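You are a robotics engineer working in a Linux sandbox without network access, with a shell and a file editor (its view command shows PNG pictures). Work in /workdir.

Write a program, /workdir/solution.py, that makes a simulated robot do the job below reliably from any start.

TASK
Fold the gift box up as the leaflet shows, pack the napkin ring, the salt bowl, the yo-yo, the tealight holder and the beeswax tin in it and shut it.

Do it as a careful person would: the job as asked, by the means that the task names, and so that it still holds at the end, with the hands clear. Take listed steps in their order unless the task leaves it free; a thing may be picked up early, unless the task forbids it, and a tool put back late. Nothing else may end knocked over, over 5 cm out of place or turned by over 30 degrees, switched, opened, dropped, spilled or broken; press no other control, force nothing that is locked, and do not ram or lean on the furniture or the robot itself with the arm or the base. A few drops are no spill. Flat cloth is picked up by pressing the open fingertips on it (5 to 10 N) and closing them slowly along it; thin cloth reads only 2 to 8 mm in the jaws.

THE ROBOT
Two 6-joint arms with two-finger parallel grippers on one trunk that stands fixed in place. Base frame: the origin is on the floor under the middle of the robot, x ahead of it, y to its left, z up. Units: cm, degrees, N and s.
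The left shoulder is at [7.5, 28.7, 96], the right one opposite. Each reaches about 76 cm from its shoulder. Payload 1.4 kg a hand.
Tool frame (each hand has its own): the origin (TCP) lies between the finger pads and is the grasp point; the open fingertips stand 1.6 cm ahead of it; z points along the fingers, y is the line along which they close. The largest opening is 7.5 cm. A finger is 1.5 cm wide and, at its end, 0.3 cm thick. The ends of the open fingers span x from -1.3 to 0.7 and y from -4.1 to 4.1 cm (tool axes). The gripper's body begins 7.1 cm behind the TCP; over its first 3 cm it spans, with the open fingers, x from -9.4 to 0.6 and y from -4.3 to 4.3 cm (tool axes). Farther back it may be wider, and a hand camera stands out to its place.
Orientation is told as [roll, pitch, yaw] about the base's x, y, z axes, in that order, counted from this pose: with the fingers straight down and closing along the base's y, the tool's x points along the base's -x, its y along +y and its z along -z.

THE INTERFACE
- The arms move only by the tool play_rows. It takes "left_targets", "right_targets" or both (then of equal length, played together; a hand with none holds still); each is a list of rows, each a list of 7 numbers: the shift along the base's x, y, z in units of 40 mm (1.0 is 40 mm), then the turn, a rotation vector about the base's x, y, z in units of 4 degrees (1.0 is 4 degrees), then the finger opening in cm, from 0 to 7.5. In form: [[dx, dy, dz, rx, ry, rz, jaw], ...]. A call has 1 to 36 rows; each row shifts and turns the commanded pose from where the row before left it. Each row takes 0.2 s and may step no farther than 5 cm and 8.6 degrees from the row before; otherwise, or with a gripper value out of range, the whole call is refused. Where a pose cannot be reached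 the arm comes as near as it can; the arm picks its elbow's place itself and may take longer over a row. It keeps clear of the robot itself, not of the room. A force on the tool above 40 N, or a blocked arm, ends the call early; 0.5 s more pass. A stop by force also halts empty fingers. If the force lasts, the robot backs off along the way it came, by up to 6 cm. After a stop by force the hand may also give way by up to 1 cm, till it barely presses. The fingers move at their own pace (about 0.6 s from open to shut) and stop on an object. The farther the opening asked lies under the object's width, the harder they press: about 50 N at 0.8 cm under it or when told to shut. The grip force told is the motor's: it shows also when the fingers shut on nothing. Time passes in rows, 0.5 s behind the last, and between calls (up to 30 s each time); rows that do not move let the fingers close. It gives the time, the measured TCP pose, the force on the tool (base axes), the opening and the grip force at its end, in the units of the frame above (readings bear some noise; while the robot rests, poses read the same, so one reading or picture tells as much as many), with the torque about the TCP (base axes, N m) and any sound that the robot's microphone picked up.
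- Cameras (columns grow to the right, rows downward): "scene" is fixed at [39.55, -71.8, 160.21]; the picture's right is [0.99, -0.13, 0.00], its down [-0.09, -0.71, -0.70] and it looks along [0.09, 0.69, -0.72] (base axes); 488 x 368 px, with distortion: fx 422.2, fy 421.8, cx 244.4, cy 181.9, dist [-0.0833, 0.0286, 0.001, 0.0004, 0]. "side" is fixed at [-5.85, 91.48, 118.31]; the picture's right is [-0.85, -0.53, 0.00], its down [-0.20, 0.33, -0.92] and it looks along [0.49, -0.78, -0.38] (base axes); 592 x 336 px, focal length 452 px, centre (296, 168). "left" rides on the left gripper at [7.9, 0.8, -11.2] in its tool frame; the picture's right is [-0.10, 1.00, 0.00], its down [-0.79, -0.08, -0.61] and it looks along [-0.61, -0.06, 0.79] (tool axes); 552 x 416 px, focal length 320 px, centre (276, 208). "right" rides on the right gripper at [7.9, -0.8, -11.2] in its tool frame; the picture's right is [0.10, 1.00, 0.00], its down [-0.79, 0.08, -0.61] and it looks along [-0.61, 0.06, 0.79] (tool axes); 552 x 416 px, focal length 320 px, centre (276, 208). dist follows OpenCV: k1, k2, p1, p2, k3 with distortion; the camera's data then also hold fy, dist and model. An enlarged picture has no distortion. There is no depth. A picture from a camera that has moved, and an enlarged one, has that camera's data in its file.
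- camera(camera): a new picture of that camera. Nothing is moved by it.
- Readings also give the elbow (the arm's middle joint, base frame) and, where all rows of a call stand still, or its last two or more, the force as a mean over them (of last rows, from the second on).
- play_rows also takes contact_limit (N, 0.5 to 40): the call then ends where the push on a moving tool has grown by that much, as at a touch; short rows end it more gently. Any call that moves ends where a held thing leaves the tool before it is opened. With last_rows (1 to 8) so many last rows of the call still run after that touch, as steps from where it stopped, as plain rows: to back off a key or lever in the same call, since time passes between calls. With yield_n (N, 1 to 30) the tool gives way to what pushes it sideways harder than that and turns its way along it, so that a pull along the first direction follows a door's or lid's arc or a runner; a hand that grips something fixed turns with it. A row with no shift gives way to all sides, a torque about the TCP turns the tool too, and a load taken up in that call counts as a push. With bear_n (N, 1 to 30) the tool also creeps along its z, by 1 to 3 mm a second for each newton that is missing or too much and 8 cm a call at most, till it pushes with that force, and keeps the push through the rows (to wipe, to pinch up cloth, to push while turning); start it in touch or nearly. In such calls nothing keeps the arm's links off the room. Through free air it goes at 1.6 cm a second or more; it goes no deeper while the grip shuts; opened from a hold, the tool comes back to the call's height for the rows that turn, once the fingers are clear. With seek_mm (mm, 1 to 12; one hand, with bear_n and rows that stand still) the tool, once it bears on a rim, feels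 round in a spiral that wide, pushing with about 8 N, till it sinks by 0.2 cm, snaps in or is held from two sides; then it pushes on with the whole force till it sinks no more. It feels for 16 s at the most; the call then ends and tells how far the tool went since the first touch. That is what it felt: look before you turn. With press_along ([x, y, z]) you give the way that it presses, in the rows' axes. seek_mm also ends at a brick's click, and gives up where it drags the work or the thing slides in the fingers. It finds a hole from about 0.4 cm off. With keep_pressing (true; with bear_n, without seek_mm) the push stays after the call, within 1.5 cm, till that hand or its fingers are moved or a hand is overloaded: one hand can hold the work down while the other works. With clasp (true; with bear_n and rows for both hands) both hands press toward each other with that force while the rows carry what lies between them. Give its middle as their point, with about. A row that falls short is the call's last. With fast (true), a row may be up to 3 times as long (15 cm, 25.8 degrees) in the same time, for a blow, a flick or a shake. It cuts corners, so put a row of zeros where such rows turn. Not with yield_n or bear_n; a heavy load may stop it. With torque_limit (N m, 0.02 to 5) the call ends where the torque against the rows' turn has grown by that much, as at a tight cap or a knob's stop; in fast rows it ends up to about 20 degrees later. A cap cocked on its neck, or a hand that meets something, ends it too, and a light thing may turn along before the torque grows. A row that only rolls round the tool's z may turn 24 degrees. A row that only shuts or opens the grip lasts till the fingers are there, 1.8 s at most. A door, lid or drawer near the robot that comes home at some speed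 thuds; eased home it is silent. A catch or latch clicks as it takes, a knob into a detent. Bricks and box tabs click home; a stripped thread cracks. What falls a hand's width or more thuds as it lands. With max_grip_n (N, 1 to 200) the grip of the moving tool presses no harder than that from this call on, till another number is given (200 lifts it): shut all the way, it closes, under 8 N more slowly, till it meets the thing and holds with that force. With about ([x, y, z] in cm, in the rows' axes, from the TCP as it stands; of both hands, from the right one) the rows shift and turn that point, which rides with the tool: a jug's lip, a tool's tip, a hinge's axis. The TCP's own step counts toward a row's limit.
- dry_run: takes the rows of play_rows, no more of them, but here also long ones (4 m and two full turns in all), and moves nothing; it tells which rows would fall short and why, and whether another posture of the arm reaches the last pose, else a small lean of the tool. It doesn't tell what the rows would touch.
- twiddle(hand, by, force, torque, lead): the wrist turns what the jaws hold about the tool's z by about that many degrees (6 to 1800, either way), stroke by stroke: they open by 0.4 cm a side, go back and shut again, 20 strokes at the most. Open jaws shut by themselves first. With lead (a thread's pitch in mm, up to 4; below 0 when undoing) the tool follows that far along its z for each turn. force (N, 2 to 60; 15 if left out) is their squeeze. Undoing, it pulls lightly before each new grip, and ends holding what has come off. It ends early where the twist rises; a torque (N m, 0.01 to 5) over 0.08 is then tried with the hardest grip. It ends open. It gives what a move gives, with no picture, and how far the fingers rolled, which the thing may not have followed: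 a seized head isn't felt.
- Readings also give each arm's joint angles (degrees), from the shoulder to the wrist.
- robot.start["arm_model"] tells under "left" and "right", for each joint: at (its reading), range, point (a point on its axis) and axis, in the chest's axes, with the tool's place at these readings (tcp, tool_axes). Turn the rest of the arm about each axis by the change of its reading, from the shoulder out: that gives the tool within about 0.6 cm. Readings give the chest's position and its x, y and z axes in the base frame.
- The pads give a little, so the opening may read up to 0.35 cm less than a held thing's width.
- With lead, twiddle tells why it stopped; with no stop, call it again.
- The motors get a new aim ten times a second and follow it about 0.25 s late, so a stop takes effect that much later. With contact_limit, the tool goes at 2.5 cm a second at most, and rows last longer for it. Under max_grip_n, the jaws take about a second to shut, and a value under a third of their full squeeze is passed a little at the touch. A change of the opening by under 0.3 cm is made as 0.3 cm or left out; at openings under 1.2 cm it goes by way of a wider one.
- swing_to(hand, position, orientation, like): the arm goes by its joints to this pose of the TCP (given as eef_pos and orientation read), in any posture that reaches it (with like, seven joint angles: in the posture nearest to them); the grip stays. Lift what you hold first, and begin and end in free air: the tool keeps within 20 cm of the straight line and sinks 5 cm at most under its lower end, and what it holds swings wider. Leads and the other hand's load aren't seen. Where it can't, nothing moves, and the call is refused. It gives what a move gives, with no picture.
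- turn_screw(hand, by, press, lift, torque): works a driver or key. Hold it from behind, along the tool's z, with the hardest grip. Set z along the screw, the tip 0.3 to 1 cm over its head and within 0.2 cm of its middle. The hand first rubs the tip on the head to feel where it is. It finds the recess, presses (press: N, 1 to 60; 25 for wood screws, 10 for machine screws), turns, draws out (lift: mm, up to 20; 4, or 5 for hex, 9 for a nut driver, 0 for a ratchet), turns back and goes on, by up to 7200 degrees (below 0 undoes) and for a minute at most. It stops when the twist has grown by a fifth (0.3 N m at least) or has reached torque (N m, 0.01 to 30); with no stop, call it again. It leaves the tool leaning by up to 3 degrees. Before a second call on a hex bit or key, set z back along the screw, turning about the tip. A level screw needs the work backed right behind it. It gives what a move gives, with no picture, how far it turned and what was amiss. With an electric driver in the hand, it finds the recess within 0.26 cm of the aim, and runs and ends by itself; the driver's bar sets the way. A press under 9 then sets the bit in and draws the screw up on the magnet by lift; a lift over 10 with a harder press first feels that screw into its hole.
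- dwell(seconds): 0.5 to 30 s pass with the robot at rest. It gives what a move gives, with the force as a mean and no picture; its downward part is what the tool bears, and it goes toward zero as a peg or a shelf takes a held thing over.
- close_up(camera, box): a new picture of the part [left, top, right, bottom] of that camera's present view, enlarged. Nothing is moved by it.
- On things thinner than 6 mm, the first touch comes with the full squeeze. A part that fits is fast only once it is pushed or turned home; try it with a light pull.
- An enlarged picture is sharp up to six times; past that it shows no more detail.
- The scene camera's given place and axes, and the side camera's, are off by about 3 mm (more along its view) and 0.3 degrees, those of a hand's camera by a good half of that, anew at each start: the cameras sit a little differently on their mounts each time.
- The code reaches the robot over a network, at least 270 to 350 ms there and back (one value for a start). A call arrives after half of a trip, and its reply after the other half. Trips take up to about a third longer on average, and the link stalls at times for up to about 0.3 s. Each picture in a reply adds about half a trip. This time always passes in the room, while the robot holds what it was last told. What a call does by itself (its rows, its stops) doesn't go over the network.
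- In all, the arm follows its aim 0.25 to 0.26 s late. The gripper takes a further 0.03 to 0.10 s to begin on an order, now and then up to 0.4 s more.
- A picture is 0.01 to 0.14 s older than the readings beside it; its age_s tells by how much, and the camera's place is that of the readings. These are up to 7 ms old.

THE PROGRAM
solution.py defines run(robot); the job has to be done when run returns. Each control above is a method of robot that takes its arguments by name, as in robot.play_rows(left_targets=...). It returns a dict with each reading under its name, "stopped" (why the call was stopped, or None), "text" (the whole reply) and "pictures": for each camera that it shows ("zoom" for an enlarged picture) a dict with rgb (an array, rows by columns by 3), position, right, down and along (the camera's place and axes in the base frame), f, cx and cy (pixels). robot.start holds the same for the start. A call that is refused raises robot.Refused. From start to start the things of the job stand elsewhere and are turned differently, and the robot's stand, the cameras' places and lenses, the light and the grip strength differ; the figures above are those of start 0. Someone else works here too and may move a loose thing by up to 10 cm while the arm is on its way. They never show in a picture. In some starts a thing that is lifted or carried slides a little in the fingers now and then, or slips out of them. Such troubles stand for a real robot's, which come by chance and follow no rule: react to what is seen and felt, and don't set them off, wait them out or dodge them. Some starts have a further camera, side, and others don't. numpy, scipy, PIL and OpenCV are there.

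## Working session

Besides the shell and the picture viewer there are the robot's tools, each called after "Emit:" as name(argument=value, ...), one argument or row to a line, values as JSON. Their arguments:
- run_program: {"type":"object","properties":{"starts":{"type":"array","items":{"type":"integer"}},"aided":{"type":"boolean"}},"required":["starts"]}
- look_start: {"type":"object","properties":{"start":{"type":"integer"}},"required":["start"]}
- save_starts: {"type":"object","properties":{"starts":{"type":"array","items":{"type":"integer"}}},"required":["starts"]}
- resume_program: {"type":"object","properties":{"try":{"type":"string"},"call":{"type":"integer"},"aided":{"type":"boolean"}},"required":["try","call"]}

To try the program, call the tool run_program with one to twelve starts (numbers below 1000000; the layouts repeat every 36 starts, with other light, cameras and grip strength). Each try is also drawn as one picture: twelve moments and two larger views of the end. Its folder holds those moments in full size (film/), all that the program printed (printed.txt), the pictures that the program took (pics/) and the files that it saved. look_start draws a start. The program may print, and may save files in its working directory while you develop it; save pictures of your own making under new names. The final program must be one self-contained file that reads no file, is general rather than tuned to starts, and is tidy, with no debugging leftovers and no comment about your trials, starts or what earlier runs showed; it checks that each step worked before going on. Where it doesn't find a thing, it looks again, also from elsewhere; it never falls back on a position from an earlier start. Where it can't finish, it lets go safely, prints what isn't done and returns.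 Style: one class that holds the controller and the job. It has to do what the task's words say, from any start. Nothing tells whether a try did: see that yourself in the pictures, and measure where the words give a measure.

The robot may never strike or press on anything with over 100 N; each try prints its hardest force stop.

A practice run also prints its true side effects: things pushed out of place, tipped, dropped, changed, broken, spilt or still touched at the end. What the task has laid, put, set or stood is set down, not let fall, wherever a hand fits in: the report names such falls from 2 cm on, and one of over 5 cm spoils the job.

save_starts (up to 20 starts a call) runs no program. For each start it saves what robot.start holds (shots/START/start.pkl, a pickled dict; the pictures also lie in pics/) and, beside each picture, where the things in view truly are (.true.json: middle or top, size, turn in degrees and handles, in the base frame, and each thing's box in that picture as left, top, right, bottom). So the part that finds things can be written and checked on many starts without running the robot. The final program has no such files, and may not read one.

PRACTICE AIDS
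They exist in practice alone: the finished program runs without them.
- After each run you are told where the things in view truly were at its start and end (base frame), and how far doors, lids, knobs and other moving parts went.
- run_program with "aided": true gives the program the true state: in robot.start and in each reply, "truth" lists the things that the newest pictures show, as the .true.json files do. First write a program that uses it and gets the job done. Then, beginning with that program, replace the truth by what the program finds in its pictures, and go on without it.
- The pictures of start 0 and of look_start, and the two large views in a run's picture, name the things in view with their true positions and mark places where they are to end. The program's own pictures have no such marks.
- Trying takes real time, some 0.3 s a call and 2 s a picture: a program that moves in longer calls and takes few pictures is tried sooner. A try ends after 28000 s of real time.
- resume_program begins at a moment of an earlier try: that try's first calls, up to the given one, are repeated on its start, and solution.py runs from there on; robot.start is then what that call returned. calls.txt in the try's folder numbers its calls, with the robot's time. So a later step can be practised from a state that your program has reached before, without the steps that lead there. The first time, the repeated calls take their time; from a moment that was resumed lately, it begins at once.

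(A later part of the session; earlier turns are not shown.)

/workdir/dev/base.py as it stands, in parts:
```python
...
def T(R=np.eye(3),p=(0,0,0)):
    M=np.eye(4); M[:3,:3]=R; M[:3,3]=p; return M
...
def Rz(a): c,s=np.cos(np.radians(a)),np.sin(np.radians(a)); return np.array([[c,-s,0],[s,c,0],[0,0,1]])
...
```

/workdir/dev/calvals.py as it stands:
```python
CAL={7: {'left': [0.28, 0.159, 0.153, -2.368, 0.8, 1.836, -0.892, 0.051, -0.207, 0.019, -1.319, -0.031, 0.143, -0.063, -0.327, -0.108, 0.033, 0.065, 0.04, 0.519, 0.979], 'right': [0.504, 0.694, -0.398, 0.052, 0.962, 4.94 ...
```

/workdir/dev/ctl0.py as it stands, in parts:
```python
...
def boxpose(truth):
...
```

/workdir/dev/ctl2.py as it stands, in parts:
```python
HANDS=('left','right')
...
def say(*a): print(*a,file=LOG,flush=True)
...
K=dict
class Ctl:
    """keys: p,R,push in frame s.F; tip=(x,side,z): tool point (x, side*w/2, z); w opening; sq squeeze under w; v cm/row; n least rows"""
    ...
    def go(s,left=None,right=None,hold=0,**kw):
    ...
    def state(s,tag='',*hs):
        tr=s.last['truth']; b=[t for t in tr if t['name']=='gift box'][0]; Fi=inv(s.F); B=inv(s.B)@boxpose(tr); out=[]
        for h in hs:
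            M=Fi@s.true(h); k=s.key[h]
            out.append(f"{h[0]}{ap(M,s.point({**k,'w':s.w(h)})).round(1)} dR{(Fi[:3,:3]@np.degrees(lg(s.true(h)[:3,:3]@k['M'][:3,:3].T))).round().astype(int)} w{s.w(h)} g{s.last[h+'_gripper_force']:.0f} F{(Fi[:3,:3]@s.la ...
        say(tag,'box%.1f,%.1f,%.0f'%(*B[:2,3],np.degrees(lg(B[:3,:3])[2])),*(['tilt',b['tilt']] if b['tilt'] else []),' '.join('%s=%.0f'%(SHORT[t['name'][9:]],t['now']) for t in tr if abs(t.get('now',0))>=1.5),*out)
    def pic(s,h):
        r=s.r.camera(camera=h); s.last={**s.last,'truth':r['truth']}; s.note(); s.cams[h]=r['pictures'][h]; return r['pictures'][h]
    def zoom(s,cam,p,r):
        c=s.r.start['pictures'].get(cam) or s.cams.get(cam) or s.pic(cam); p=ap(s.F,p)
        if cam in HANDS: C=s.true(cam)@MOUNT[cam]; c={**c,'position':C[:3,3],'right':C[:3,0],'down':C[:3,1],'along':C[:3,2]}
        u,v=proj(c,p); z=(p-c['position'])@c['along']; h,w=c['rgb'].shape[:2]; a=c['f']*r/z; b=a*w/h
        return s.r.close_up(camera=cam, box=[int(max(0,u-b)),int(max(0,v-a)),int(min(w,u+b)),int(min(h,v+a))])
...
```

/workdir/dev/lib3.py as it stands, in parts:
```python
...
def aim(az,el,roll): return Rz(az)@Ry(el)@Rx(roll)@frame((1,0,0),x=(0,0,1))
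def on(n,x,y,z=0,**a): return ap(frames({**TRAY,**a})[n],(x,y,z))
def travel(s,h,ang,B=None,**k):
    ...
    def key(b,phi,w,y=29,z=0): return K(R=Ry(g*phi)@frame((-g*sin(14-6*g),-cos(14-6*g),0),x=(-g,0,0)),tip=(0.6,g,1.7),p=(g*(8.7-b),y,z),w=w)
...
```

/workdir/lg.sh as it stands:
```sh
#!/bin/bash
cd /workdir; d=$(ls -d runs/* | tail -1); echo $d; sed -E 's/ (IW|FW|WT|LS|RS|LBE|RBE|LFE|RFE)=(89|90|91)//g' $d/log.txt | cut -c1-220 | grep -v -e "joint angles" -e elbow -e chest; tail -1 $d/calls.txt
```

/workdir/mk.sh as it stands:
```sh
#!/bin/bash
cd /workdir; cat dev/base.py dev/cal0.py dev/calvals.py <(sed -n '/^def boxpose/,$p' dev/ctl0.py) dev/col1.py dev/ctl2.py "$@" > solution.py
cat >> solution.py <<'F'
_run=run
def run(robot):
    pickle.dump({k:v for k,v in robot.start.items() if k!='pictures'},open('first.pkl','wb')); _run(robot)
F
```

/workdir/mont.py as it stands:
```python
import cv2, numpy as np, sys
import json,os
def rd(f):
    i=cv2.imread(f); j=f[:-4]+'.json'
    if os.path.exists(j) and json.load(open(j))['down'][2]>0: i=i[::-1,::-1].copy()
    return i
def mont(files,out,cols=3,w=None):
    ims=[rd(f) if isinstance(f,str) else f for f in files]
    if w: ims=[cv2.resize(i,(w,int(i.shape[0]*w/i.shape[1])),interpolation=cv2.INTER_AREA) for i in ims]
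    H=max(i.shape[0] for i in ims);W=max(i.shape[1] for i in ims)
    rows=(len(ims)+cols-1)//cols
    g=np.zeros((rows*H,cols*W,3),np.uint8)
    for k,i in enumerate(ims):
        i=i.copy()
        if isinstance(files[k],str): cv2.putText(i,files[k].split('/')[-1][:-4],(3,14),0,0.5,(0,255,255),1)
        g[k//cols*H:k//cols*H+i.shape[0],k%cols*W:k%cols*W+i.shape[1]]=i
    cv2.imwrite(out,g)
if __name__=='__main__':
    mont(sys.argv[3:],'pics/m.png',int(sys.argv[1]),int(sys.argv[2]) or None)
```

```bash
cd /workdir && cat dev/srch.py dev/lay.py dev/e1.py dev/a5.py dev/calvals.py; sed -n '/^def boxpose/,$p' dev/ctl0.py; ls runs | tail -5; ls runs/069_start7
```

```text
for f in ('base','col1','box0'): exec(open(f'/workdir/dev/{f}.py').read())
import itertools
def sin(a): return np.sin(np.radians(a))
def cos(a): return np.cos(np.radians(a))
def aim(az,el,roll): return Rz(az)@Ry(el)@Rx(roll)@frame((1,0,0),x=(0,0,1))
def on(n,x,y,z=0,**a): return ap(frames({**TRAY,**a})[n],(x,y,z))
def ev(h,B,p,R,ang,w=0,skip=1.5,tip=(0,0,1.65)):
    M=B@T(R,np.array(p)-R@tip); q,m=ik(h,M)
    if m<0: return m/4-3,q,(m,)
    r=(m/4,bodygap(h,q,w),tablegap(h,q,w)*2,handgap(h,q,w,cloud(B,{**TRAY,**ang}),skip)*4+1)
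    return min(r),q,np.round(r,1)
def best(h,B,steps,azs,els,rolls,n=6,**k):
    out=[]
    for a in itertools.product(azs,els,rolls):
        m=99
        for p,ang in steps:
            e=ev(h,B,p,aim(*a),ang,**k)
            if e[0]<m: m=e[0]; d=e
            if m<-3: break
        out.append((round(m,1),a,d[1].round(),d[2]))
    out.sort(key=lambda o:-o[0])
    for o in out[:n]: print(*o)
exec(open('dev/srch.py').read())
import json,glob
def truth(n):
    d={}
    for f in glob.glob(f'/workdir/shots/{n}/pics/*.true.json'):
        for t in json.load(open(f))['things']: d[t['name']]=t
    return d
ITEMS=('napkin ring','salt bowl','yo-yo','tealight holder','beeswax tin')
if __name__=='__main__' and len(__import__('sys').argv)>1 and __import__('sys').argv[1]=='list':
  for n in range(36):
    d=truth(n); b=d['gift box']; s=pickle.load(open(f'shots/{n}/start.pkl','rb'))
    print(n,'(%.0f,%.0f,%.0f)'%(*b['centre'][:2],b['yaw']),' '.join('%.0f,%.0f'%tuple(d[k]['centre'][:2]) if k in d else '?' for k in ITEMS),'cam',np.round(s['pictures']['scene']['position']).astype(int),'S' if 'side' in s['pictures'] else '',[k for k in d if k not in ITEMS and not k.startswith('gift')])
def run(robot):
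    s=Ctl(robot); B=boxpose(robot.start['truth']); rng=np.random.default_rng(1)
    CAM={h:inv(s.read(h))@camT(robot.start['pictures'][h]) for h in HANDS}
    for h in HANDS:
        home=s.read(h); n=0
        while n<24:
            tgt=ap(B,(rng.uniform(-8,8),rng.uniform(-15,15),0))
            q=np.array([rng.uniform(-40,70),rng.uniform(-10,70),rng.uniform(30,140),rng.uniform(-30,85),rng.uniform(40,140),rng.uniform(-110,110)])
            M=fk(h,q); C=M@CAM[h]; p=ap(inv(C),tgt)
            if not(18<p[2]<40 and abs(p[0]/p[2])<0.15 and -0.4<p[1]/p[2]<-0.1): continue
            if min(ap(M,[(0,0,2),(-10,6,-7),(-10,-6,-7),(9,0,-11)])[:,2])<82 or M[0,3]>55 or M[0,3]<22: continue
            try: s.swing(h,M)
            except robot.Refused as e: print(e); continue
            n+=1
            if n%2:
                M=M.copy(); M[:3,3]+=rng.uniform(-2,2,3); s.move(h,M,hold=1)
            else: s.last=robot.dwell(seconds=0.5)
            s.pic(h); E=s.read(h)
            print(h,n,s.q(h),E[:3,3]-M[:3,3],np.degrees(lg(E[:3,:3]@M[:3,:3].T)),s.last[h+'_contact_force'],s.last['stopped'])
        s.swing(h,fk(h,[-30,0,90,80,90,0]))
    pickle.dump((B,s.log),open('log.pkl','wb'))
for f in ('base','vis0','cal0'): exec(open(f'dev/{f}.py').read())
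out=pickle.load(open('dev/cal2.pkl','rb')); CAL={}
for run in ('006_start7','006_start1'):
  for h in SG:
    D=[o for o in out if o['run']==run and o['h']==h]
    for o in D: o['q']=ik(h,o['Mr'])[0];  o['X']=inv(o['Mr'])@camT(o['c'])
    def f(x):
        r=[]
        for o in D:
            E=inv(o['B']@o['C'])@calfk(h,o['q'],x)@o['X']; r.append(o['W']@np.r_[E[:3,3],np.degrees(lg(E[:3,:3]))]/np.sqrt(o['i']['inl']))
        return np.r_[np.ravel(r)/0.25,(x-PRIOR)/PSD]
    s=least_squares(f,PRIOR); print(run,h,np.sqrt(np.sum(s.fun[:-21]**2)/len(D))*0.25,s.x)
    CAL.setdefault(int(run[-1]),{})[h]=np.round(s.x,3).tolist()
open('dev/calvals.py','w').write('CAL='+repr(CAL)+'\n')
CAL={7: {'left': [0.28, 0.159, 0.153, -2.368, 0.8, 1.836, -0.892, 0.051, -0.207, 0.019, -1.319, -0.031, 0.143, -0.063, -0.327, -0.108, 0.033, 0.065, 0.04, 0.519, 0.979], 'right': [0.504, 0.694, -0.398, 0.052, 0.962, 4.941, 0.211, -0.246, -0.426, 0.088, -1.859, 0.057, -0.107, 0.09, -0.214, 0.117, -0.107, 0.054, 0.178, 0.247, 1.1]}, 1: {'left': [0.492, -0.26, 1.055, 2.609, 0.536, 0.973, 1.634, 0.037, -0.429, -0.054, -1.257, -0.055, -0.185, -0.019, 0.056, 0.031, 0.025, 0.076, -0.026, 0.722, 1.323], 'right': [0.063, 1.085, -0.238, -2.628, 0.372, 2.226, -0.945, -0.079, 0.232, 0.025, -1.134, 0.007, 0.035, -0.06, 0.022, -0.027, 0.021, 0.021, 0.062, 0.275, 1.154]}}
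def boxpose(truth):
    d={t['name']:t for t in truth}; c=np.array(d['gift box']['centre'])
    ref={'left side':(-9.15,0),'right side':(9.15,0),'front wall':(0,-9.65),'back wall':(0,9.65)}
    ref2={'left side':(-11.62,0),'right side':(11.62,0),'front wall':(0,-12.12),'back wall':(0,12.11),'inner wall':(0,-17.67),'wall top':(0,-14.92),'left front ear':(-11.6,-12.25),'right front ear':(11.6,-12.25),'left back ear':(-11.6,12.07),'left lid wing':(-10.61,24.03)}
    A=[(0,0)];B=[c[:2]]
    flat=all(abs(t.get('now',0))<1 for t in truth)
    for k,v in ref.items():
        if 'gift box '+k in d: A.append(v);B.append(d['gift box '+k]['pivot'][:2])
    for k,v in ref2.items():
        if flat and 'gift box '+k in d: A.append(v);B.append(d['gift box '+k]['centre'][:2])
    A=np.array(A)@[1,1j];B=np.array(B)@[1,1j]
    y=np.angle(np.sum((B-B.mean())*np.conj(A-A.mean()))) if len(A)>2 else np.radians(d['gift box']['yaw']); o=B.mean()-A.mean()*np.exp(1j*y)
    return T(Rz(np.degrees(y)),(o.real,o.imag,74.0))
065_start7
066_start7
067_start7
068_start7
069_start7
calls.txt
film
film.png
first.pkl
last.pkl
log.txt
pics
printed.txt
solution.py
```

```bash
cd /workdir && cat > dev/f13.py <<'E'
def run(robot):
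    s=Ctl(robot,CAL[7]); A=dict(BW=40,LID=9,LW=95,RW=92,FL=70); tip=(0,0,1.65)
    s.go(right=K(w=0)); travel(s,'right',A,p=(0,-15,11),R=aim(65,40,270),tip=tip)
    s.go(left=K(w=0,p=on('LID',0,27,-1,**A),R=aim(-90,25,80)))
    for b,l,e in ((45,12,25),(58,18,30),(72,22,40),(85,28,45),(90,40,45),(90,52,45),(90,62,45),(90,72,45)):
        s.go(left=K(p=on('LID',0,27,-0.2,BW=b,LID=l),R=aim(-90,e,80),v=1))
        if b>60: s.pic('right'); s.state((b,l),'left')
    s.zoom('scene',(0,0,5),15)
E
./mk.sh dev/lib2.py dev/box0.py dev/lib3.py dev/f13.py; python3 mock.py 7 -69
```

```text
mock ok 18 calls
```

Emit:
resume_program(
  try="069_start7",
  call=248,
  aided=true,
)

```text
start 7: the program ran to its end; ended at 775 s after 18 calls; force stops 0; side effects: gift box lid is still touched; picture: runs/070_start7/film.png
truly, at the start (base frame, cm): gift box middle [42.7, 7.7, 74.1], turned 23.0 degrees; napkin ring middle [27.1, -15.5, 75.2], turned 51.0 degrees; gift box inside top [42.7, 7.9, 74.3], turned 23.0 degrees; salt bowl middle [35.4, -21.7, 75.2], turned -157.0 degrees; yo-yo middle [56.1, -23.1, 75.2], turned 11.0 degrees; tealight holder middle [25.9, -23.5, 75.2], turned -94.0 degrees; beeswax tin middle [42.2, -41.3, 75.0], turned 75.0 degrees; gift box left side middle [32.1, 3.1, 74.1], turned to 0.0 degrees (shut 90.0, open 0.0); gift box left front ear middle [37.0, -8.1, 74.1], turned to -0.0 degrees (shut 90.0, open 0.0); gift box left back ear middle [27.3, 14.2, 74.1], turned to 0.0 degrees (shut 90.0, open 0.0); gift box front wall middle [47.6, -3.4, 74.1], turned to -0.0 degrees (shut 90.0, open 0.0); gift box back wall middle [37.9, 18.8, 74.1], turned to -0.0 degrees (shut 90.0, open 0.0); gift box wall top middle [48.7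, -6.0, 74.1], turned to -0.0 degrees (shut 90.0, open 0.0); gift box inner wall middle [49.8, -8.5, 74.1], turned to 0.0 degrees (shut 90.0, open 0.0); gift box left lid wing middle [23.5, 25.6, 74.1], turned to 0.0 degrees (shut 90.0, open 0.0); gift box right side middle [53.4, 12.3, 74.1], turned to 0.0 degrees (shut 90.0, open 0.0)
truly, at the end (base frame, cm): gift box middle [40.6, -0.2, 74.1], turned 15.0 degrees; napkin ring middle [41.5, 0.0, 75.5], turned 1.0 degrees; gift box inside top [40.5, 0.0, 74.3], turned 15.0 degrees; salt bowl middle [34.7, 2.2, 75.5], turned -159.0 degrees; yo-yo middle [46.7, -3.0, 75.5], turned 19.0 degrees; tealight holder middle [37.0, -5.5, 75.5], turned -75.0 degrees; beeswax tin middle [44.5, 4.7, 75.3], turned 107.0 degrees; gift box lid middle [40.3, 0.8, 82.1], turned to 70.2 degrees (shut 90.0, open 0.0); gift box lid flap middle [42.8, -8.8, 83.5], turned to 70.0 degrees (shut 90.0, open 0.0); gift box right lid wing middle [48.9, 2.0, 80.4], turned to 92.4 degrees (shut 90.0, open 0.0); gift box wall top middle [42.9, -9.2, 79.1], turned to 88.0 degrees (shut 90.0, open 0.0); gift box left lid wing middle [32.3, -2.3, 80.4], turned to 95.3 degrees (shut 90.0, open 0.0); gift box front wall middle [43.0, -9.5, 76.6], turned to 89.4 degrees (shut 90.0, open 0.0); gift box right side middle [49.5, 2.2, 76.6], turned to 89.2 degrees (shut 90.0, open 0.0); gift box left side middle [31.7, -2.5, 76.6], turned to 90.4 degrees (shut 90.0, open 0.0); gift box back wall middle [38.1, 9.2, 76.6], turned to 90.5 degrees (shut 90.0, open 0.0)
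truly, parts that move: gift box left side turns from 90 (shut) to 0 (open) degrees: 0 at the start, 0 to 90.5 on the way, 90.4 at the end; gift box left front ear turns from 90 (shut) to 0 (open) degrees: -0 at the start, -0 to -0 on the way, -0 at the end; gift box left back ear turns from 90 (shut) to 0 (open) degrees: 0 at the start, 0 to 90.9 on the way, 90.9 at the end; gift box front wall turns from 90 (shut) to 0 (open) degrees: -0 at the start, -0 to 90.3 on the way, 89.4 at the end; gift box back wall turns from 90 (shut) to 0 (open) degrees: -0 at the start, -0 to 90.5 on the way, 90.5 at the end; gift box wall top turns from 90 (shut) to 0 (open) degrees: -0 at the start, -0 to 89.7 on the way, 88 at the end; gift box inner wall turns from 90 (shut) to 0 (open) degrees: 0 at the start, 0 to 91.6 on the way, 91.1 at the end; gift box left lid wing turns from 90 (shut) to 0 (open) degrees: 0 at the start, 0 to 159.6 on the way, 95.3 at the end
```

```bash
cd /workdir && ./lg.sh
```

```text
runs/070_start7
(72, 22) box-0.0,-0.0,-0 LID=14 FL=70 RW=92 WT=88 LW=95 BW=78 l[-0.  10.8 17.1] dR[0 0 0] w0.0 g27 F[-1  1  0]
(85, 28) box-0.0,-0.0,-0 LID=20 FL=70 RW=92 LW=95 WT=88 BW=90 l[-0.1  5.8 16.4] dR[0 0 0] w0.0 g26 F[-1  1  1]
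(90, 40) box-0.0,-0.6,0 LID=36 FL=70 RW=92 WT=88 LW=95 BW=90 l[-0.   2.2 14.8] dR[0 0 0] w0.0 g26 F[-1  2  0]
(90, 52) box-0.0,-0.7,0 LID=48 FL=70 RW=92 WT=88 LW=95 BW=90 l[-0.1  0.2 13.1] dR[0 0 0] w0.0 g26 F[-2  2  1]
(90, 62) box-0.0,-0.7,0 LID=60 FL=70 RW=92 WT=88 LW=95 BW=90 l[ 0.  -1.  11.2] dR[0 0 0] w0.0 g26 F[-1  1  2]
(90, 72) box-0.0,-0.7,0 LID=70 FL=70 RW=92 WT=88 LW=95 BW=90 l[-0.  -2.   9.3] dR[0 0 0] w0.0 g27 F[0 2 1]
266 774.5 s close_up
```

```bash
cd /workdir && ls runs/070_start7/pics | tail -5; python3 mont.py 2 700 $(ls runs/070_start7/pics/*.png | tail -2)
```

```text
318_right.png
320_right.json
320_right.png
321_zoom.json
321_zoom.png
```

View /workdir/pics/m.png

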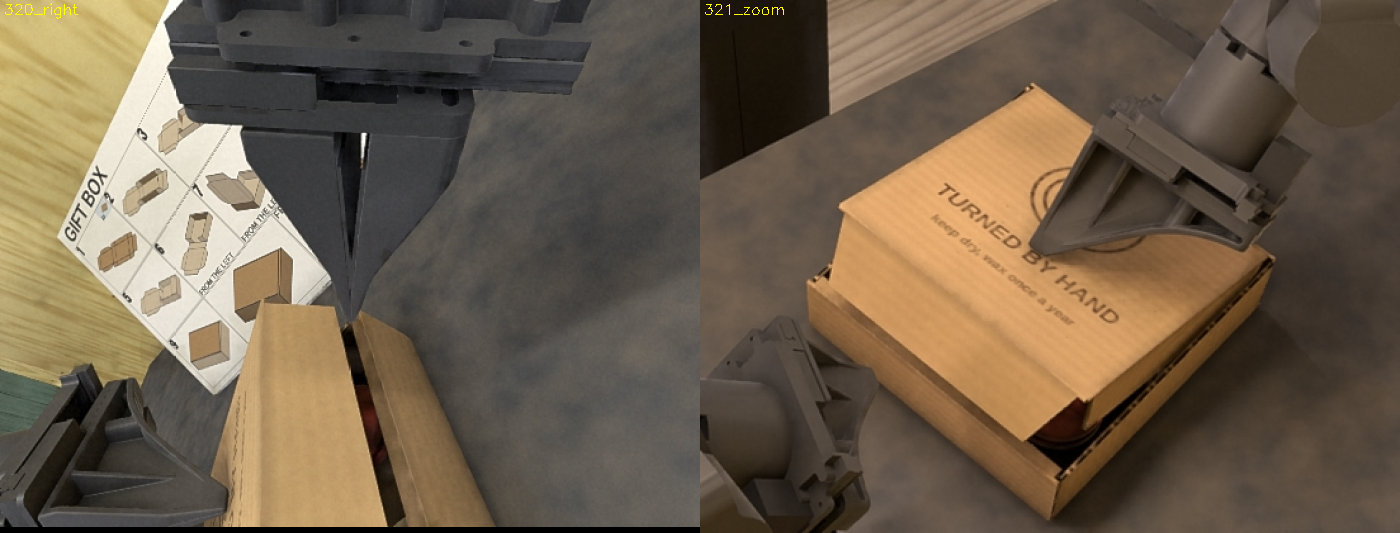

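```bash
cd /workdir && cat > dev/f17.py <<'E'
def run(robot):
    s=Ctl(robot,CAL[7]); tip=(0,0,1.65); s.B=s.F=T(Rz(14.5),(40.6,-0.2,74)); say(boxpose(robot.start['truth']))
    for h in HANDS: s.jaw[h]=s.key[h]['w']=0
    L=lambda l,**k: K(p=on('LID',0,27,-0.1,BW=90,LID=l),R=aim(-90,45,80),v=0.5,**k)
    Rr=lambda l,f,z=0: K(p=on('FL',0,35,z,BW=90,LID=l,FL=f),R=aim(65,30,270),v=0.5)
    s.go(left=L(70),right=Rr(70,70,-1.5)); s.state('near','right')
    for l,f in ((70,80),(70,95),(71,108),(74,108),(78,104),(81,100)):
        s.go(left=L(l),right=Rr(l,f)); s.pic('right'); s.state((l,f),'right')
    s.go(right=K(by=(0,-4,1))); s.pic('right'); s.state('off')
    for l in (84,87,89): s.go(left=L(l)); s.pic('right'); s.state(l,'left')
    for F in (3,8,15): s.go(left=L(89,push=(0,0,-F)),hold=3); say(s.last.get('heard')); s.pic('right'); s.state(F,'left')
    s.go(left=[K(push=(0,0,0)),K(by=(0,3,6))]); s.last=robot.dwell(seconds=5); s.pic('right'); s.state('free')
    s.zoom('scene',(0,0,5),15)
E
./mk.sh dev/lib2.py dev/box0.py dev/lib3.py dev/f17.py; python3 mock.py 7 -70
```

```text
mock ok 31 calls
```

Emit:
resume_program(
  try="070_start7",
  call=265,
  aided=true,
)

```text
start 7: the program ran to its end; ended at 813 s after 32 calls; force stops 0; side effects: gift box lid is still touched; picture: runs/071_start7/film.png
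truly, at the start (base frame, cm): gift box middle [42.7, 7.7, 74.1], turned 23.0 degrees; napkin ring middle [27.1, -15.5, 75.2], turned 51.0 degrees; gift box inside top [42.7, 7.9, 74.3], turned 23.0 degrees; salt bowl middle [35.4, -21.7, 75.2], turned -157.0 degrees; yo-yo middle [56.1, -23.1, 75.2], turned 11.0 degrees; tealight holder middle [25.9, -23.5, 75.2], turned -94.0 degrees; beeswax tin middle [42.2, -41.3, 75.0], turned 75.0 degrees; gift box left side middle [32.1, 3.1, 74.1], turned to 0.0 degrees (shut 90.0, open 0.0); gift box left front ear middle [37.0, -8.1, 74.1], turned to -0.0 degrees (shut 90.0, open 0.0); gift box left back ear middle [27.3, 14.2, 74.1], turned to 0.0 degrees (shut 90.0, open 0.0); gift box front wall middle [47.6, -3.4, 74.1], turned to -0.0 degrees (shut 90.0, open 0.0); gift box back wall middle [37.9, 18.8, 74.1], turned to -0.0 degrees (shut 90.0, open 0.0); gift box wall top middle [48.7, -6.0, 74.1], turned to -0.0 degrees (shut 90.0, open 0.0); gift box inner wall middle [49.8, -8.5, 74.1], turned to 0.0 degrees (shut 90.0, open 0.0); gift box left lid wing middle [23.5, 25.6, 74.1], turned to 0.0 degrees (shut 90.0, open 0.0); gift box right side middle [53.4, 12.3, 74.1], turned to 0.0 degrees (shut 90.0, open 0.0)
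truly, at the end (base frame, cm): gift box middle [40.6, 0.4, 74.1], turned 15.0 degrees; napkin ring middle [41.5, 0.4, 75.5], turned 1.0 degrees; gift box inside top [40.6, 0.5, 74.3], turned 15.0 degrees; salt bowl middle [34.7, 2.7, 75.5], turned -159.0 degrees; yo-yo middle [46.7, -2.6, 75.5], turned 19.0 degrees; tealight holder middle [37.1, -5.1, 75.5], turned -75.0 degrees; beeswax tin middle [44.5, 5.2, 75.3], turned 107.0 degrees; gift box lid middle [40.1, 2.4, 83.3], turned to 67.9 degrees (shut 90.0, open 0.0); gift box wall top middle [43.0, -8.7, 79.1], turned to 88.0 degrees (shut 90.0, open 0.0); gift box front wall middle [43.1, -9.0, 76.6], turned to 89.4 degrees (shut 90.0, open 0.0); gift box inner wall middle [42.9, -8.3, 76.7], turned to 91.1 degrees (shut 90.0, open 0.0); gift box lid flap middle [42.6, -7.3, 87.9], turned to 20.7 degrees (shut 90.0, open 0.0); gift box left lid wing middle [32.1, -0.9, 81.8], turned to 95.2 degrees (shut 90.0, open 0.0); gift box right lid wing middle [48.7, 3.4, 81.8], turned to 92.2 degrees (shut 90.0, open 0.0); gift box right front ear middle [49.0, -7.1, 76.6], turned to 89.6 degrees (shut 90.0, open 0.0); gift box left side middle [31.8, -2.0, 76.6], turned to 90.4 degrees (shut 90.0, open 0.0)
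truly, parts that move: gift box left side turns from 90 (shut) to 0 (open) degrees: 0 at the start, 0 to 90.4 on the way, 90.4 at the end; gift box left front ear turns from 90 (shut) to 0 (open) degrees: -0 at the start, -0 to -0 on the way, -0 at the end; gift box left back ear turns from 90 (shut) to 0 (open) degrees: 0 at the start, 0 to 90.9 on the way, 90.9 at the end; gift box front wall turns from 90 (shut) to 0 (open) degrees: -0 at the start, -0 to 89.4 on the way, 89.4 at the end; gift box back wall turns from 90 (shut) to 0 (open) degrees: -0 at the start, -0 to 90.5 on the way, 84 at the end; gift box wall top turns from 90 (shut) to 0 (open) degrees: -0 at the start, -0 to 88 on the way, 88 at the end; gift box inner wall turns from 90 (shut) to 0 (open) degrees: 0 at the start, 0 to 91.1 on the way, 91.1 at the end; gift box left lid wing turns from 90 (shut) to 0 (open) degrees: 0 at the start, 0 to 95.3 on the way, 95.2 at the end
```

```bash
cd /workdir && ./lg.sh; d=$(ls -d runs/* | tail -1); python3 mont.py 4 400 $(ls $d/pics/*right.png | tail -14 | sed -n '2p;3p;4p;5p;6p;10p;14p') $(ls $d/pics/*zoom.png | tail -1)
```

```text
runs/071_start7
[[ 0.97 -0.25  0.   40.56]
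 [ 0.25  0.97  0.   -0.16]
 [ 0.    0.    1.   74.  ]
 [ 0.    0.    0.    1.  ]]
near box-0.0,0.0,0 LID=72 FL=70 WT=88 RW=92 LW=95 BW=90 r[ -0.1 -10.3  10.8] dR[0 0 0] w0.0 g8 F[1 0 0]
(70, 80) box-0.0,0.0,0 FL=70 LID=72 WT=88 RW=92 LW=95 r[-0.1 -8.7  9.8] dR[0 0 0] w0.0 g9 F[-2 -1  1]
(70, 95) box0.0,0.1,0 FL=70 LID=76 WT=88 RW=92 LW=95 r[-0.1 -8.4  9.6] dR[0 0 0] w0.0 g9 F[ 0 -2  1]
(71, 108) box0.1,0.4,0 FL=70 LID=78 WT=88 RW=92 LW=95 r[-0.  -8.1  9.3] dR[0 0 0] w0.0 g9 F[ 0 -1  1]
(74, 108) box0.1,0.6,0 FL=70 WT=88 LID=81 RW=92 LW=95 BW=86 r[-0.  -8.2  8.2] dR[ 0 -1  0] w0.0 g8 F[ 0 -1  1]
(78, 104) box0.1,0.7,0 FL=68 WT=88 LID=84 RW=92 LW=95 BW=87 r[ 0.1 -8.5  7.2] dR[ 0 -1  0] w0.0 g9 F[-1  1  1]
(81, 100) box0.1,0.7,0 FL=61 WT=88 LID=85 RW=92 LW=95 BW=87 r[ 0.1 -8.7  6.5] dR[ 1 -1  0] w0.0 g8 F[-1  0  1]
off box0.1,0.7,0 LID=85 FL=61 WT=88 RW=92 LW=95 BW=87
84 box0.1,0.7,0 LID=84 FL=59 WT=88 RW=92 LW=95 BW=90 l[ 0.2 -3.2  6.9] dR[ 0 -1  0] w0.0 g27 F[0 1 1]
87 box0.1,0.6,0 LID=85 FL=48 WT=88 RW=92 LW=95 BW=90 l[ 0.2 -3.3  6.4] dR[-1 -1  0] w0.0 g26 F[1 2 1]
89 box0.2,0.5,0 LID=86 FL=46 WT=88 RW=92 LW=95 BW=90 l[ 0.2 -3.4  6.3] dR[-1 -1  0] w0.0 g27 F[0 2 3]
None
3 box0.2,0.5,0 LID=86 FL=40 WT=88 RW=92 LW=95 BW=90 l[ 0.2 -3.4  6.1] dR[-1 -1  0] w0.0 g26 F[0 0 4]
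None
8 box0.2,0.5,0 LID=88 FL=22 WT=88 RW=92 LW=95 BW=90 l[ 0.3 -3.2  5.6] dR[-1 -1  0] w0.0 g26 F[1 0 8]
None
15 box0.2,0.5,0 LID=90 WT=88 RW=92 LW=95 BW=89 l[ 0.2 -3.1  5.2] dR[ 0 -2  0] w0.0 g26 F[ 0  0 15]
free box0.2,0.5,0 LID=68 WT=88 FL=21 LW=95 RW=92 BW=84
297 812.2 s close_up
```

View /workdir/pics/m.png

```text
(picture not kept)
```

```bash
cd /workdir && cat > dev/f17.py <<'E'
def run(robot):
    s=Ctl(robot,CAL[7]); tip=(0,0,1.65); s.B=s.F=T(Rz(14.5),(40.6,-0.2,74))
    for h in HANDS: s.jaw[h]=s.key[h]['w']=0
    L=lambda l,**k: K(p=on('LID',0,27,-0.1,BW=90,LID=l),R=aim(-90,45,80),v=0.5,**k)
    Rr=lambda y,z=5.8,v=0.5: K(p=(0,y,z),R=aim(85,55,270),v=v)
    s.go(left=L(70),right=Rr(-12,v=2)); s.state('near','right')
    for l,y in ((70,-9.5),(70,-8.7),(70,-7.9),(74,-7.9),(77,-7.9),(80,-8)):
        s.go(left=L(l),right=Rr(y)); s.pic('right'); s.state((l,y),'right')
    s.go(right=K(by=(0,-4,1))); s.pic('right'); s.state('off')
    for l in (84,87,89): s.go(left=L(l)); s.pic('right'); s.state(l,'left')
    for F in (3,8,15): s.go(left=L(89,push=(0,0,-F)),hold=3); say(s.last.get('heard')); s.pic('right'); s.state(F,'left')
    s.go(left=[K(push=(0,0,0)),K(by=(0,5,10))]); s.last=robot.dwell(seconds=5); s.pic('right'); s.state('free')
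    s.zoom('scene',(0,0,5),15)
E
./mk.sh dev/lib2.py dev/box0.py dev/lib3.py dev/f17.py; python3 mock.py 7 -70
```

```text
mock ok 31 calls
```

Emit:
resume_program(
  try="070_start7",
  call=265,
  aided=true,
)

```text
start 7: the program ran to its end; ended at 811 s after 32 calls; force stops 0; side effects: gift box flap is still touched; picture: runs/072_start7/film.png
truly, at the start (base frame, cm): gift box middle [42.7, 7.7, 74.1], turned 23.0 degrees; napkin ring middle [27.1, -15.5, 75.2], turned 51.0 degrees; gift box inside top [42.7, 7.9, 74.3], turned 23.0 degrees; salt bowl middle [35.4, -21.7, 75.2], turned -157.0 degrees; yo-yo middle [56.1, -23.1, 75.2], turned 11.0 degrees; tealight holder middle [25.9, -23.5, 75.2], turned -94.0 degrees; beeswax tin middle [42.2, -41.3, 75.0], turned 75.0 degrees; gift box left side middle [32.1, 3.1, 74.1], turned to 0.0 degrees (shut 90.0, open 0.0); gift box left front ear middle [37.0, -8.1, 74.1], turned to -0.0 degrees (shut 90.0, open 0.0); gift box left back ear middle [27.3, 14.2, 74.1], turned to 0.0 degrees (shut 90.0, open 0.0); gift box front wall middle [47.6, -3.4, 74.1], turned to -0.0 degrees (shut 90.0, open 0.0); gift box back wall middle [37.9, 18.8, 74.1], turned to -0.0 degrees (shut 90.0, open 0.0); gift box wall top middle [48.7, -6.0, 74.1], turned to -0.0 degrees (shut 90.0, open 0.0); gift box inner wall middle [49.8, -8.5, 74.1], turned to 0.0 degrees (shut 90.0, open 0.0); gift box left lid wing middle [23.5, 25.6, 74.1], turned to 0.0 degrees (shut 90.0, open 0.0); gift box right side middle [53.4, 12.3, 74.1], turned to 0.0 degrees (shut 90.0, open 0.0)
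truly, at the end (base frame, cm): gift box middle [41.1, -0.8, 74.1], turned 13.0 degrees; napkin ring middle [42.0, -0.6, 75.5], turned 0.0 degrees; salt bowl middle [35.3, 1.8, 75.5], turned -160.0 degrees; yo-yo middle [47.2, -3.8, 75.5], turned 17.0 degrees; tealight holder middle [37.4, -6.0, 75.5], turned -76.0 degrees; beeswax tin middle [45.2, 4.0, 75.3], turned 106.0 degrees; gift box lid flap middle [43.4, -10.6, 81.2], turned to 27.3 degrees (shut 90.0, open 0.0); gift box wall top middle [43.2, -9.9, 79.1], turned to 89.5 degrees (shut 90.0, open 0.0); gift box front wall middle [43.3, -10.2, 76.6], turned to 89.4 degrees (shut 90.0, open 0.0); gift box right front ear middle [49.3, -8.5, 76.6], turned to 89.6 degrees (shut 90.0, open 0.0); gift box lid middle [40.9, 0.1, 80.5], turned to 84.4 degrees (shut 90.0, open 0.0); gift box left lid wing middle [32.8, -2.4, 78.6], turned to 95.3 degrees (shut 90.0, open 0.0); gift box back wall middle [38.9, 8.8, 76.6], turned to 86.7 degrees (shut 90.0, open 0.0); gift box right lid wing middle [49.5, 1.4, 78.6], turned to 92.4 degrees (shut 90.0, open 0.0); gift box right back ear middle [45.3, 9.8, 76.6], turned to 89.7 degrees (shut 90.0, open 0.0); gift box left side middle [32.2, -2.8, 76.6], turned to 90.4 degrees (shut 90.0, open 0.0)
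truly, parts that move: gift box left side turns from 90 (shut) to 0 (open) degrees: 0 at the start, 0 to 90.4 on the way, 90.4 at the end; gift box left front ear turns from 90 (shut) to 0 (open) degrees: -0 at the start, -0 to -0 on the way, -0 at the end; gift box left back ear turns from 90 (shut) to 0 (open) degrees: 0 at the start, 0 to 0 on the way, 0 at the end; gift box front wall turns from 90 (shut) to 0 (open) degrees: -0 at the start, -0 to 89.4 on the way, 89.4 at the end; gift box back wall turns from 90 (shut) to 0 (open) degrees: -0 at the start, -0 to 90.6 on the way, 86.7 at the end; gift box wall top turns from 90 (shut) to 0 (open) degrees: -0 at the start, -0 to 89.5 on the way, 89.5 at the end; gift box inner wall turns from 90 (shut) to 0 (open) degrees: 0 at the start, 0 to 0 on the way, 0 at the end; gift box left lid wing turns from 90 (shut) to 0 (open) degrees: 0 at the start, 0 to 95.3 on the way, 95.3 at the end
```

```bash
cd /workdir && ./lg.sh; d=$(ls -d runs/* | tail -1); python3 mont.py 4 400 $(ls $d/pics/*right.png | tail -14 | sed -n '2p;3p;4p;5p;6p;10p;14p') $(ls $d/pics/*zoom.png | tail -1)
```

```text
runs/072_start7
near box-0.0,0.0,0 LID=72 WT=88 FL=70 RW=92 LW=95 BW=90 r[ -0.1 -12.1   6. ] dR[0 0 1] w0.0 g8 F[-4  0  1]
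(70, -9.5) box-0.0,0.0,0 WT=88 FL=70 LID=72 RW=92 LW=95 BW=90 r[-0.1 -9.6  5.9] dR[0 0 0] w0.0 g8 F[1 0 0]
(70, -8.7) box-0.0,0.0,0 WT=88 FL=76 LID=72 RW=92 LW=95 BW=90 r[-0.1 -9.2  5.6] dR[-1  0  0] w0.0 g8 F[ 0 -2 -1]
(70, -7.9) box-0.0,0.0,0 WT=88 FL=84 LID=72 RW=92 LW=95 BW=90 r[-0.1 -8.7  5.4] dR[-1  0  0] w0.0 g8 F[ 2 -2 -3]
(74, -7.9) box0.0,-0.1,-0 WT=88 FL=85 LID=72 RW=92 LW=95 BW=90 r[-0.1 -8.8  5.4] dR[-1  0  0] w0.0 g9 F[ 1 -2 -1]
(77, -7.9) box0.1,-0.2,-1 FL=86 LID=71 RW=92 LW=95 BW=90 r[-0.1 -8.8  5.4] dR[-2  0  0] w0.0 g8 F[ 5 -3 -1]
(80, -8) box0.4,-0.6,-1 FL=87 LID=72 RW=92 LW=95 BW=90 r[-0.  -9.2  5.4] dR[-2  0  0] w0.0 g8 F[ 3 -2 -2]
off box0.4,-0.6,-2 FL=63 LID=75 RW=92 LW=95 BW=90
84 box0.4,-0.6,-2 LID=82 FL=63 RW=92 LW=95 BW=90 l[ 0.2 -3.3  7. ] dR[-1 -1  0] w0.0 g26 F[0 1 1]
87 box0.4,-0.6,-2 LID=84 FL=53 RW=92 LW=95 BW=90 l[ 0.3 -3.4  6.5] dR[-1 -1  0] w0.0 g26 F[-1  2  3]
89 box0.4,-0.7,-2 LID=85 FL=47 RW=92 LW=95 BW=91 l[ 0.3 -3.5  6.3] dR[-1 -1  0] w0.0 g26 F[0 1 4]
None
3 box0.4,-0.7,-2 LID=86 FL=42 RW=92 LW=95 BW=90 l[ 0.3 -3.4  6.1] dR[-1 -2  0] w0.0 g26 F[0 1 4]
None
8 box0.4,-0.7,-2 LID=87 FL=25 RW=92 LW=95 BW=90 l[ 0.3 -3.3  5.6] dR[-1 -2  0] w0.0 g26 F[-1  1 10]
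None
15 box0.4,-0.7,-2 LID=90 RW=92 LW=95 BW=89 l[ 0.2 -3.1  5.1] dR[ 0 -2  0] w0.0 g26 F[-1  1 16]
free box0.4,-0.7,-2 FL=27 LID=84 LW=95 BW=87 RW=92
297 811.0 s close_up
```

View /workdir/pics/m.png

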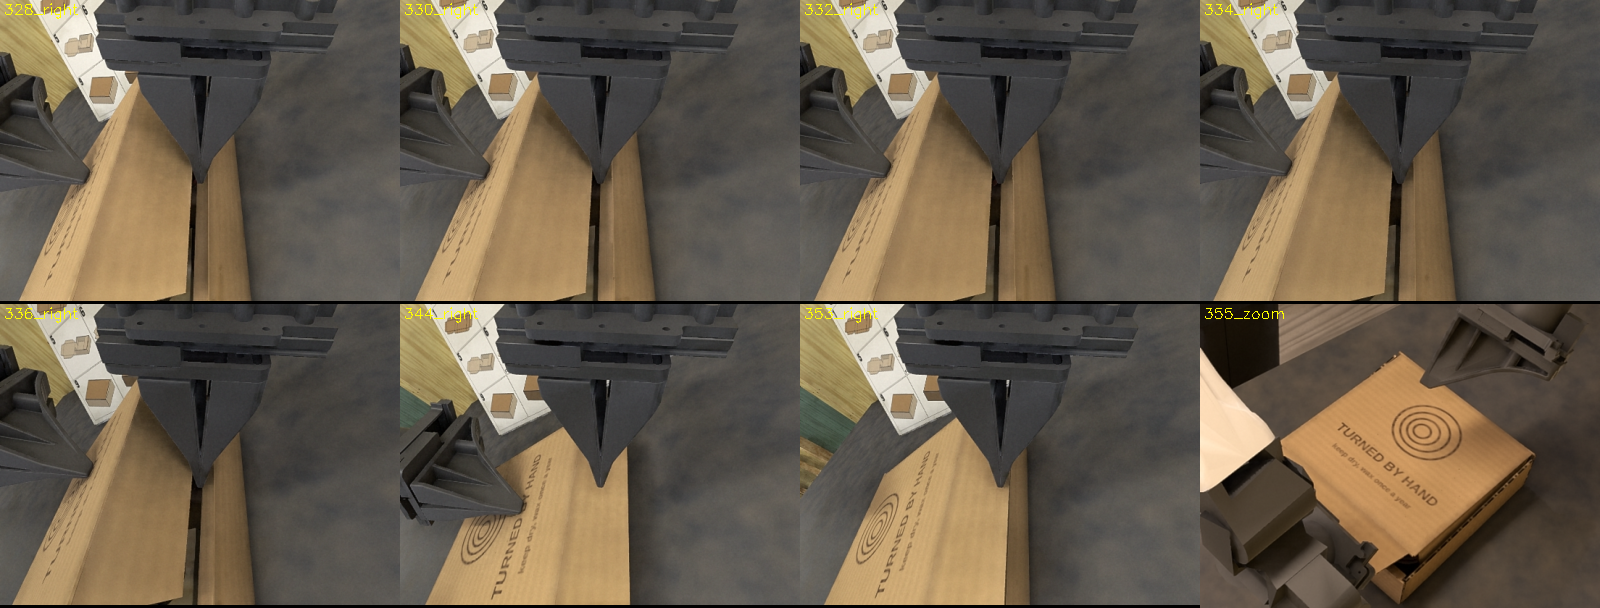

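```bash
cd /workdir && cat > dev/f17.py <<'E'
def run(robot):
    s=Ctl(robot,CAL[7]); tip=(0,0,1.65); s.B=s.F=T(Rz(14.5),(40.6,-0.2,74))
    for h in HANDS: s.jaw[h]=s.key[h]['w']=0
    L=lambda l,**k: K(p=on('LID',0,27,-0.1,BW=90,LID=l),R=aim(-90,45,80),v=0.5,**k)
    Rr=lambda y,z,f=0,v=0.5: K(p=(0,y,z),R=aim(85,60,270),v=v,push=(0,f,0))
    s.go(left=L(70),right=Rr(-12,7,v=2)); s.state('near','right')
    for l,y,z,f in ((70,-10.3,7,0),(70,-9.3,6.6,3),(70,-8.2,6.4,6),(73,-8.1,5.6,7),(76,-8.1,4.8,7),(80,-8.1,4.6,7),(83,-8.3,4.8,5)):
        s.go(left=L(l),right=Rr(y,z,f)); s.pic('right'); s.state((l,y),'right')
    s.go(right=[K(push=(0,0,0),by=(0,-0.7,1)),K(by=(0,-6,2))]); s.pic('right'); s.state('off')
    for l in (86,89): s.go(left=L(l)); s.pic('right'); s.state(l,'left')
    for F in (3,8,15): s.go(left=L(89,push=(0,0,-F)),hold=3); say(s.last.get('heard')); s.pic('right'); s.state(F,'left')
    s.go(left=[K(push=(0,0,0)),K(by=(0,5,10))]); s.last=robot.dwell(seconds=5); s.pic('right'); s.state('free')
    s.zoom('scene',(0,0,5),15)
E
./mk.sh dev/lib2.py dev/box0.py dev/lib3.py dev/f17.py; python3 mock.py 7 -70
```

```text
mock ok 31 calls
```

Emit:
resume_program(
  try="070_start7",
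  call=265,
  aided=true,
)

```text
start 7: the program ran to its end; ended at 813 s after 32 calls; force stops 0; side effects: none; picture: runs/073_start7/film.png
truly, at the start (base frame, cm): gift box middle [42.7, 7.7, 74.1], turned 23.0 degrees; napkin ring middle [27.1, -15.5, 75.2], turned 51.0 degrees; gift box inside top [42.7, 7.9, 74.3], turned 23.0 degrees; salt bowl middle [35.4, -21.7, 75.2], turned -157.0 degrees; yo-yo middle [56.1, -23.1, 75.2], turned 11.0 degrees; tealight holder middle [25.9, -23.5, 75.2], turned -94.0 degrees; beeswax tin middle [42.2, -41.3, 75.0], turned 75.0 degrees; gift box left side middle [32.1, 3.1, 74.1], turned to 0.0 degrees (shut 90.0, open 0.0); gift box left front ear middle [37.0, -8.1, 74.1], turned to -0.0 degrees (shut 90.0, open 0.0); gift box left back ear middle [27.3, 14.2, 74.1], turned to 0.0 degrees (shut 90.0, open 0.0); gift box front wall middle [47.6, -3.4, 74.1], turned to -0.0 degrees (shut 90.0, open 0.0); gift box back wall middle [37.9, 18.8, 74.1], turned to -0.0 degrees (shut 90.0, open 0.0); gift box wall top middle [48.7, -6.0, 74.1], turned to -0.0 degrees (shut 90.0, open 0.0); gift box inner wall middle [49.8, -8.5, 74.1], turned to 0.0 degrees (shut 90.0, open 0.0); gift box left lid wing middle [23.5, 25.6, 74.1], turned to 0.0 degrees (shut 90.0, open 0.0); gift box right side middle [53.4, 12.3, 74.1], turned to 0.0 degrees (shut 90.0, open 0.0)
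truly, at the end (base frame, cm): gift box middle [40.7, -0.4, 74.1], turned 14.0 degrees; napkin ring middle [41.6, -0.2, 75.5], turned 1.0 degrees; salt bowl middle [34.7, 2.1, 75.5], turned -159.0 degrees; tealight holder middle [37.1, -5.6, 75.5], turned -75.0 degrees; beeswax tin middle [44.6, 4.5, 75.3], turned 107.0 degrees; gift box wall top middle [43.0, -9.4, 79.1], turned to 88.0 degrees (shut 90.0, open 0.0); gift box front wall middle [43.0, -9.8, 76.6], turned to 89.4 degrees (shut 90.0, open 0.0); gift box inner wall middle [42.9, -9.1, 76.7], turned to 91.2 degrees (shut 90.0, open 0.0); gift box lid flap middle [42.7, -8.6, 76.5], turned to 85.6 degrees (shut 90.0, open 0.0); gift box right front ear middle [49.0, -7.9, 76.6], turned to 89.6 degrees (shut 90.0, open 0.0); gift box lid middle [40.5, 0.3, 78.8], turned to 94.2 degrees (shut 90.0, open 0.0); gift box back wall middle [38.3, 9.1, 76.6], turned to 87.6 degrees (shut 90.0, open 0.0); gift box right lid wing middle [48.9, 2.2, 76.8], turned to 92.3 degrees (shut 90.0, open 0.0); gift box left lid wing middle [32.3, -2.0, 76.8], turned to 95.0 degrees (shut 90.0, open 0.0); gift box right side middle [49.5, 1.9, 76.6], turned to 89.6 degrees (shut 90.0, open 0.0); gift box left side middle [31.8, -2.6, 76.6], turned to 90.4 degrees (shut 90.0, open 0.0)
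truly, parts that move: gift box left side turns from 90 (shut) to 0 (open) degrees: 0 at the start, 0 to 90.4 on the way, 90.4 at the end; gift box left front ear turns from 90 (shut) to 0 (open) degrees: -0 at the start, -0 to -0 on the way, -0 at the end; gift box left back ear turns from 90 (shut) to 0 (open) degrees: 0 at the start, 0 to 0 on the way, 0 at the end; gift box front wall turns from 90 (shut) to 0 (open) degrees: -0 at the start, -0 to 89.4 on the way, 89.4 at the end; gift box back wall turns from 90 (shut) to 0 (open) degrees: -0 at the start, -0 to 90.5 on the way, 87.6 at the end; gift box wall top turns from 90 (shut) to 0 (open) degrees: -0 at the start, -0 to 88 on the way, 88 at the end; gift box inner wall turns from 90 (shut) to 0 (open) degrees: 0 at the start, 0 to 91.2 on the way, 91.2 at the end; gift box left lid wing turns from 90 (shut) to 0 (open) degrees: 0 at the start, 0 to 95.3 on the way, 95 at the end
```

```bash
cd /workdir && ./lg.sh; d=$(ls -d runs/* | tail -1); python3 mont.py 4 400 $(ls $d/pics/*right.png | tail -14 | sed -n '3p;4p;5p;6p;7p;8p;14p') $(ls $d/pics/*zoom.png | tail -1)
```

```text
runs/073_start7
near box-0.0,0.0,0 LID=72 FL=70 WT=88 RW=92 LW=95 BW=90 r[ -0.1 -12.1   7.2] dR[0 0 1] w0.0 g8 F[-5  0  0]
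(70, -10.3) box-0.0,0.0,0 FL=70 LID=72 WT=88 RW=92 LW=95 BW=90 r[ -0.1 -10.3   7. ] dR[0 0 1] w0.0 g8 F[1 0 0]
(70, -9.3) box-0.0,0.0,0 FL=90 WT=88 LID=72 RW=92 LW=95 BW=90 r[-0.2 -9.   6.4] dR[1 0 1] w0.0 g8 F[-4 -1  0]
(70, -8.2) box-0.0,-0.0,-0 FL=120 WT=88 LID=71 RW=92 LW=95 BW=90 r[-0.3 -6.8  6.3] dR[2 0 1] w0.0 g9 F[-1 -2 -2]
(73, -8.1) box-0.0,-0.0,-0 FL=126 WT=88 LID=73 RW=92 LW=95 BW=89 r[-0.2 -6.3  6.2] dR[3 0 1] w0.0 g8 F[-2 -2 -1]
(76, -8.1) box0.0,0.0,-0 FL=123 WT=88 LID=78 RW=92 LW=95 BW=87 r[-0.2 -6.3  5.4] dR[3 0 1] w0.0 g9 F[ 0 -3 -1]
(80, -8.1) box0.0,0.0,-0 FL=121 WT=88 LID=81 RW=92 LW=95 BW=86 r[-0.2 -6.5  4.7] dR[3 0 1] w0.0 g8 F[ 1 -3  0]
(83, -8.3) box0.0,-0.1,-0 FL=119 WT=88 LID=78 RW=92 LW=95 BW=90 r[-0.3 -7.2  4.6] dR[2 0 2] w0.0 g8 F[ 0 -1 -3]
off box0.0,-0.2,-0 LID=80 FL=94 WT=88 RW=92 LW=95 BW=89
86 box0.0,-0.2,-0 LID=88 FL=90 WT=88 RW=92 LW=95 BW=87 l[ 0.3 -3.2  6.7] dR[-1 -1  0] w0.0 g26 F[-1  1  2]
89 box0.0,-0.2,-0 LID=91 FL=88 WT=88 RW=92 LW=95 BW=87 l[ 0.3 -3.3  5.8] dR[-1 -1  0] w0.0 g26 F[1 0 1]
None
3 box0.0,-0.2,-0 LID=94 WT=88 FL=85 RW=92 LW=95 BW=88 l[ 0.1 -2.8  4.9] dR[ 1 -1  1] w0.0 g26 F[0 0 3]
None
8 box0.0,-0.2,-0 LID=94 WT=88 FL=85 RW=92 LW=95 BW=88 l[ 0.2 -2.7  4.7] dR[ 1 -1  1] w0.0 g26 F[0 0 8]
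None
15 box0.0,-0.2,-0 LID=94 WT=88 FL=85 RW=92 LW=95 BW=88 l[ 0.2 -2.5  4.5] dR[ 2 -1  1] w0.0 g26 F[-1  0 15]
free box0.0,-0.2,-0 WT=88 FL=86 LID=94 BW=88 RW=92 LW=95
297 812.9 s close_up
```

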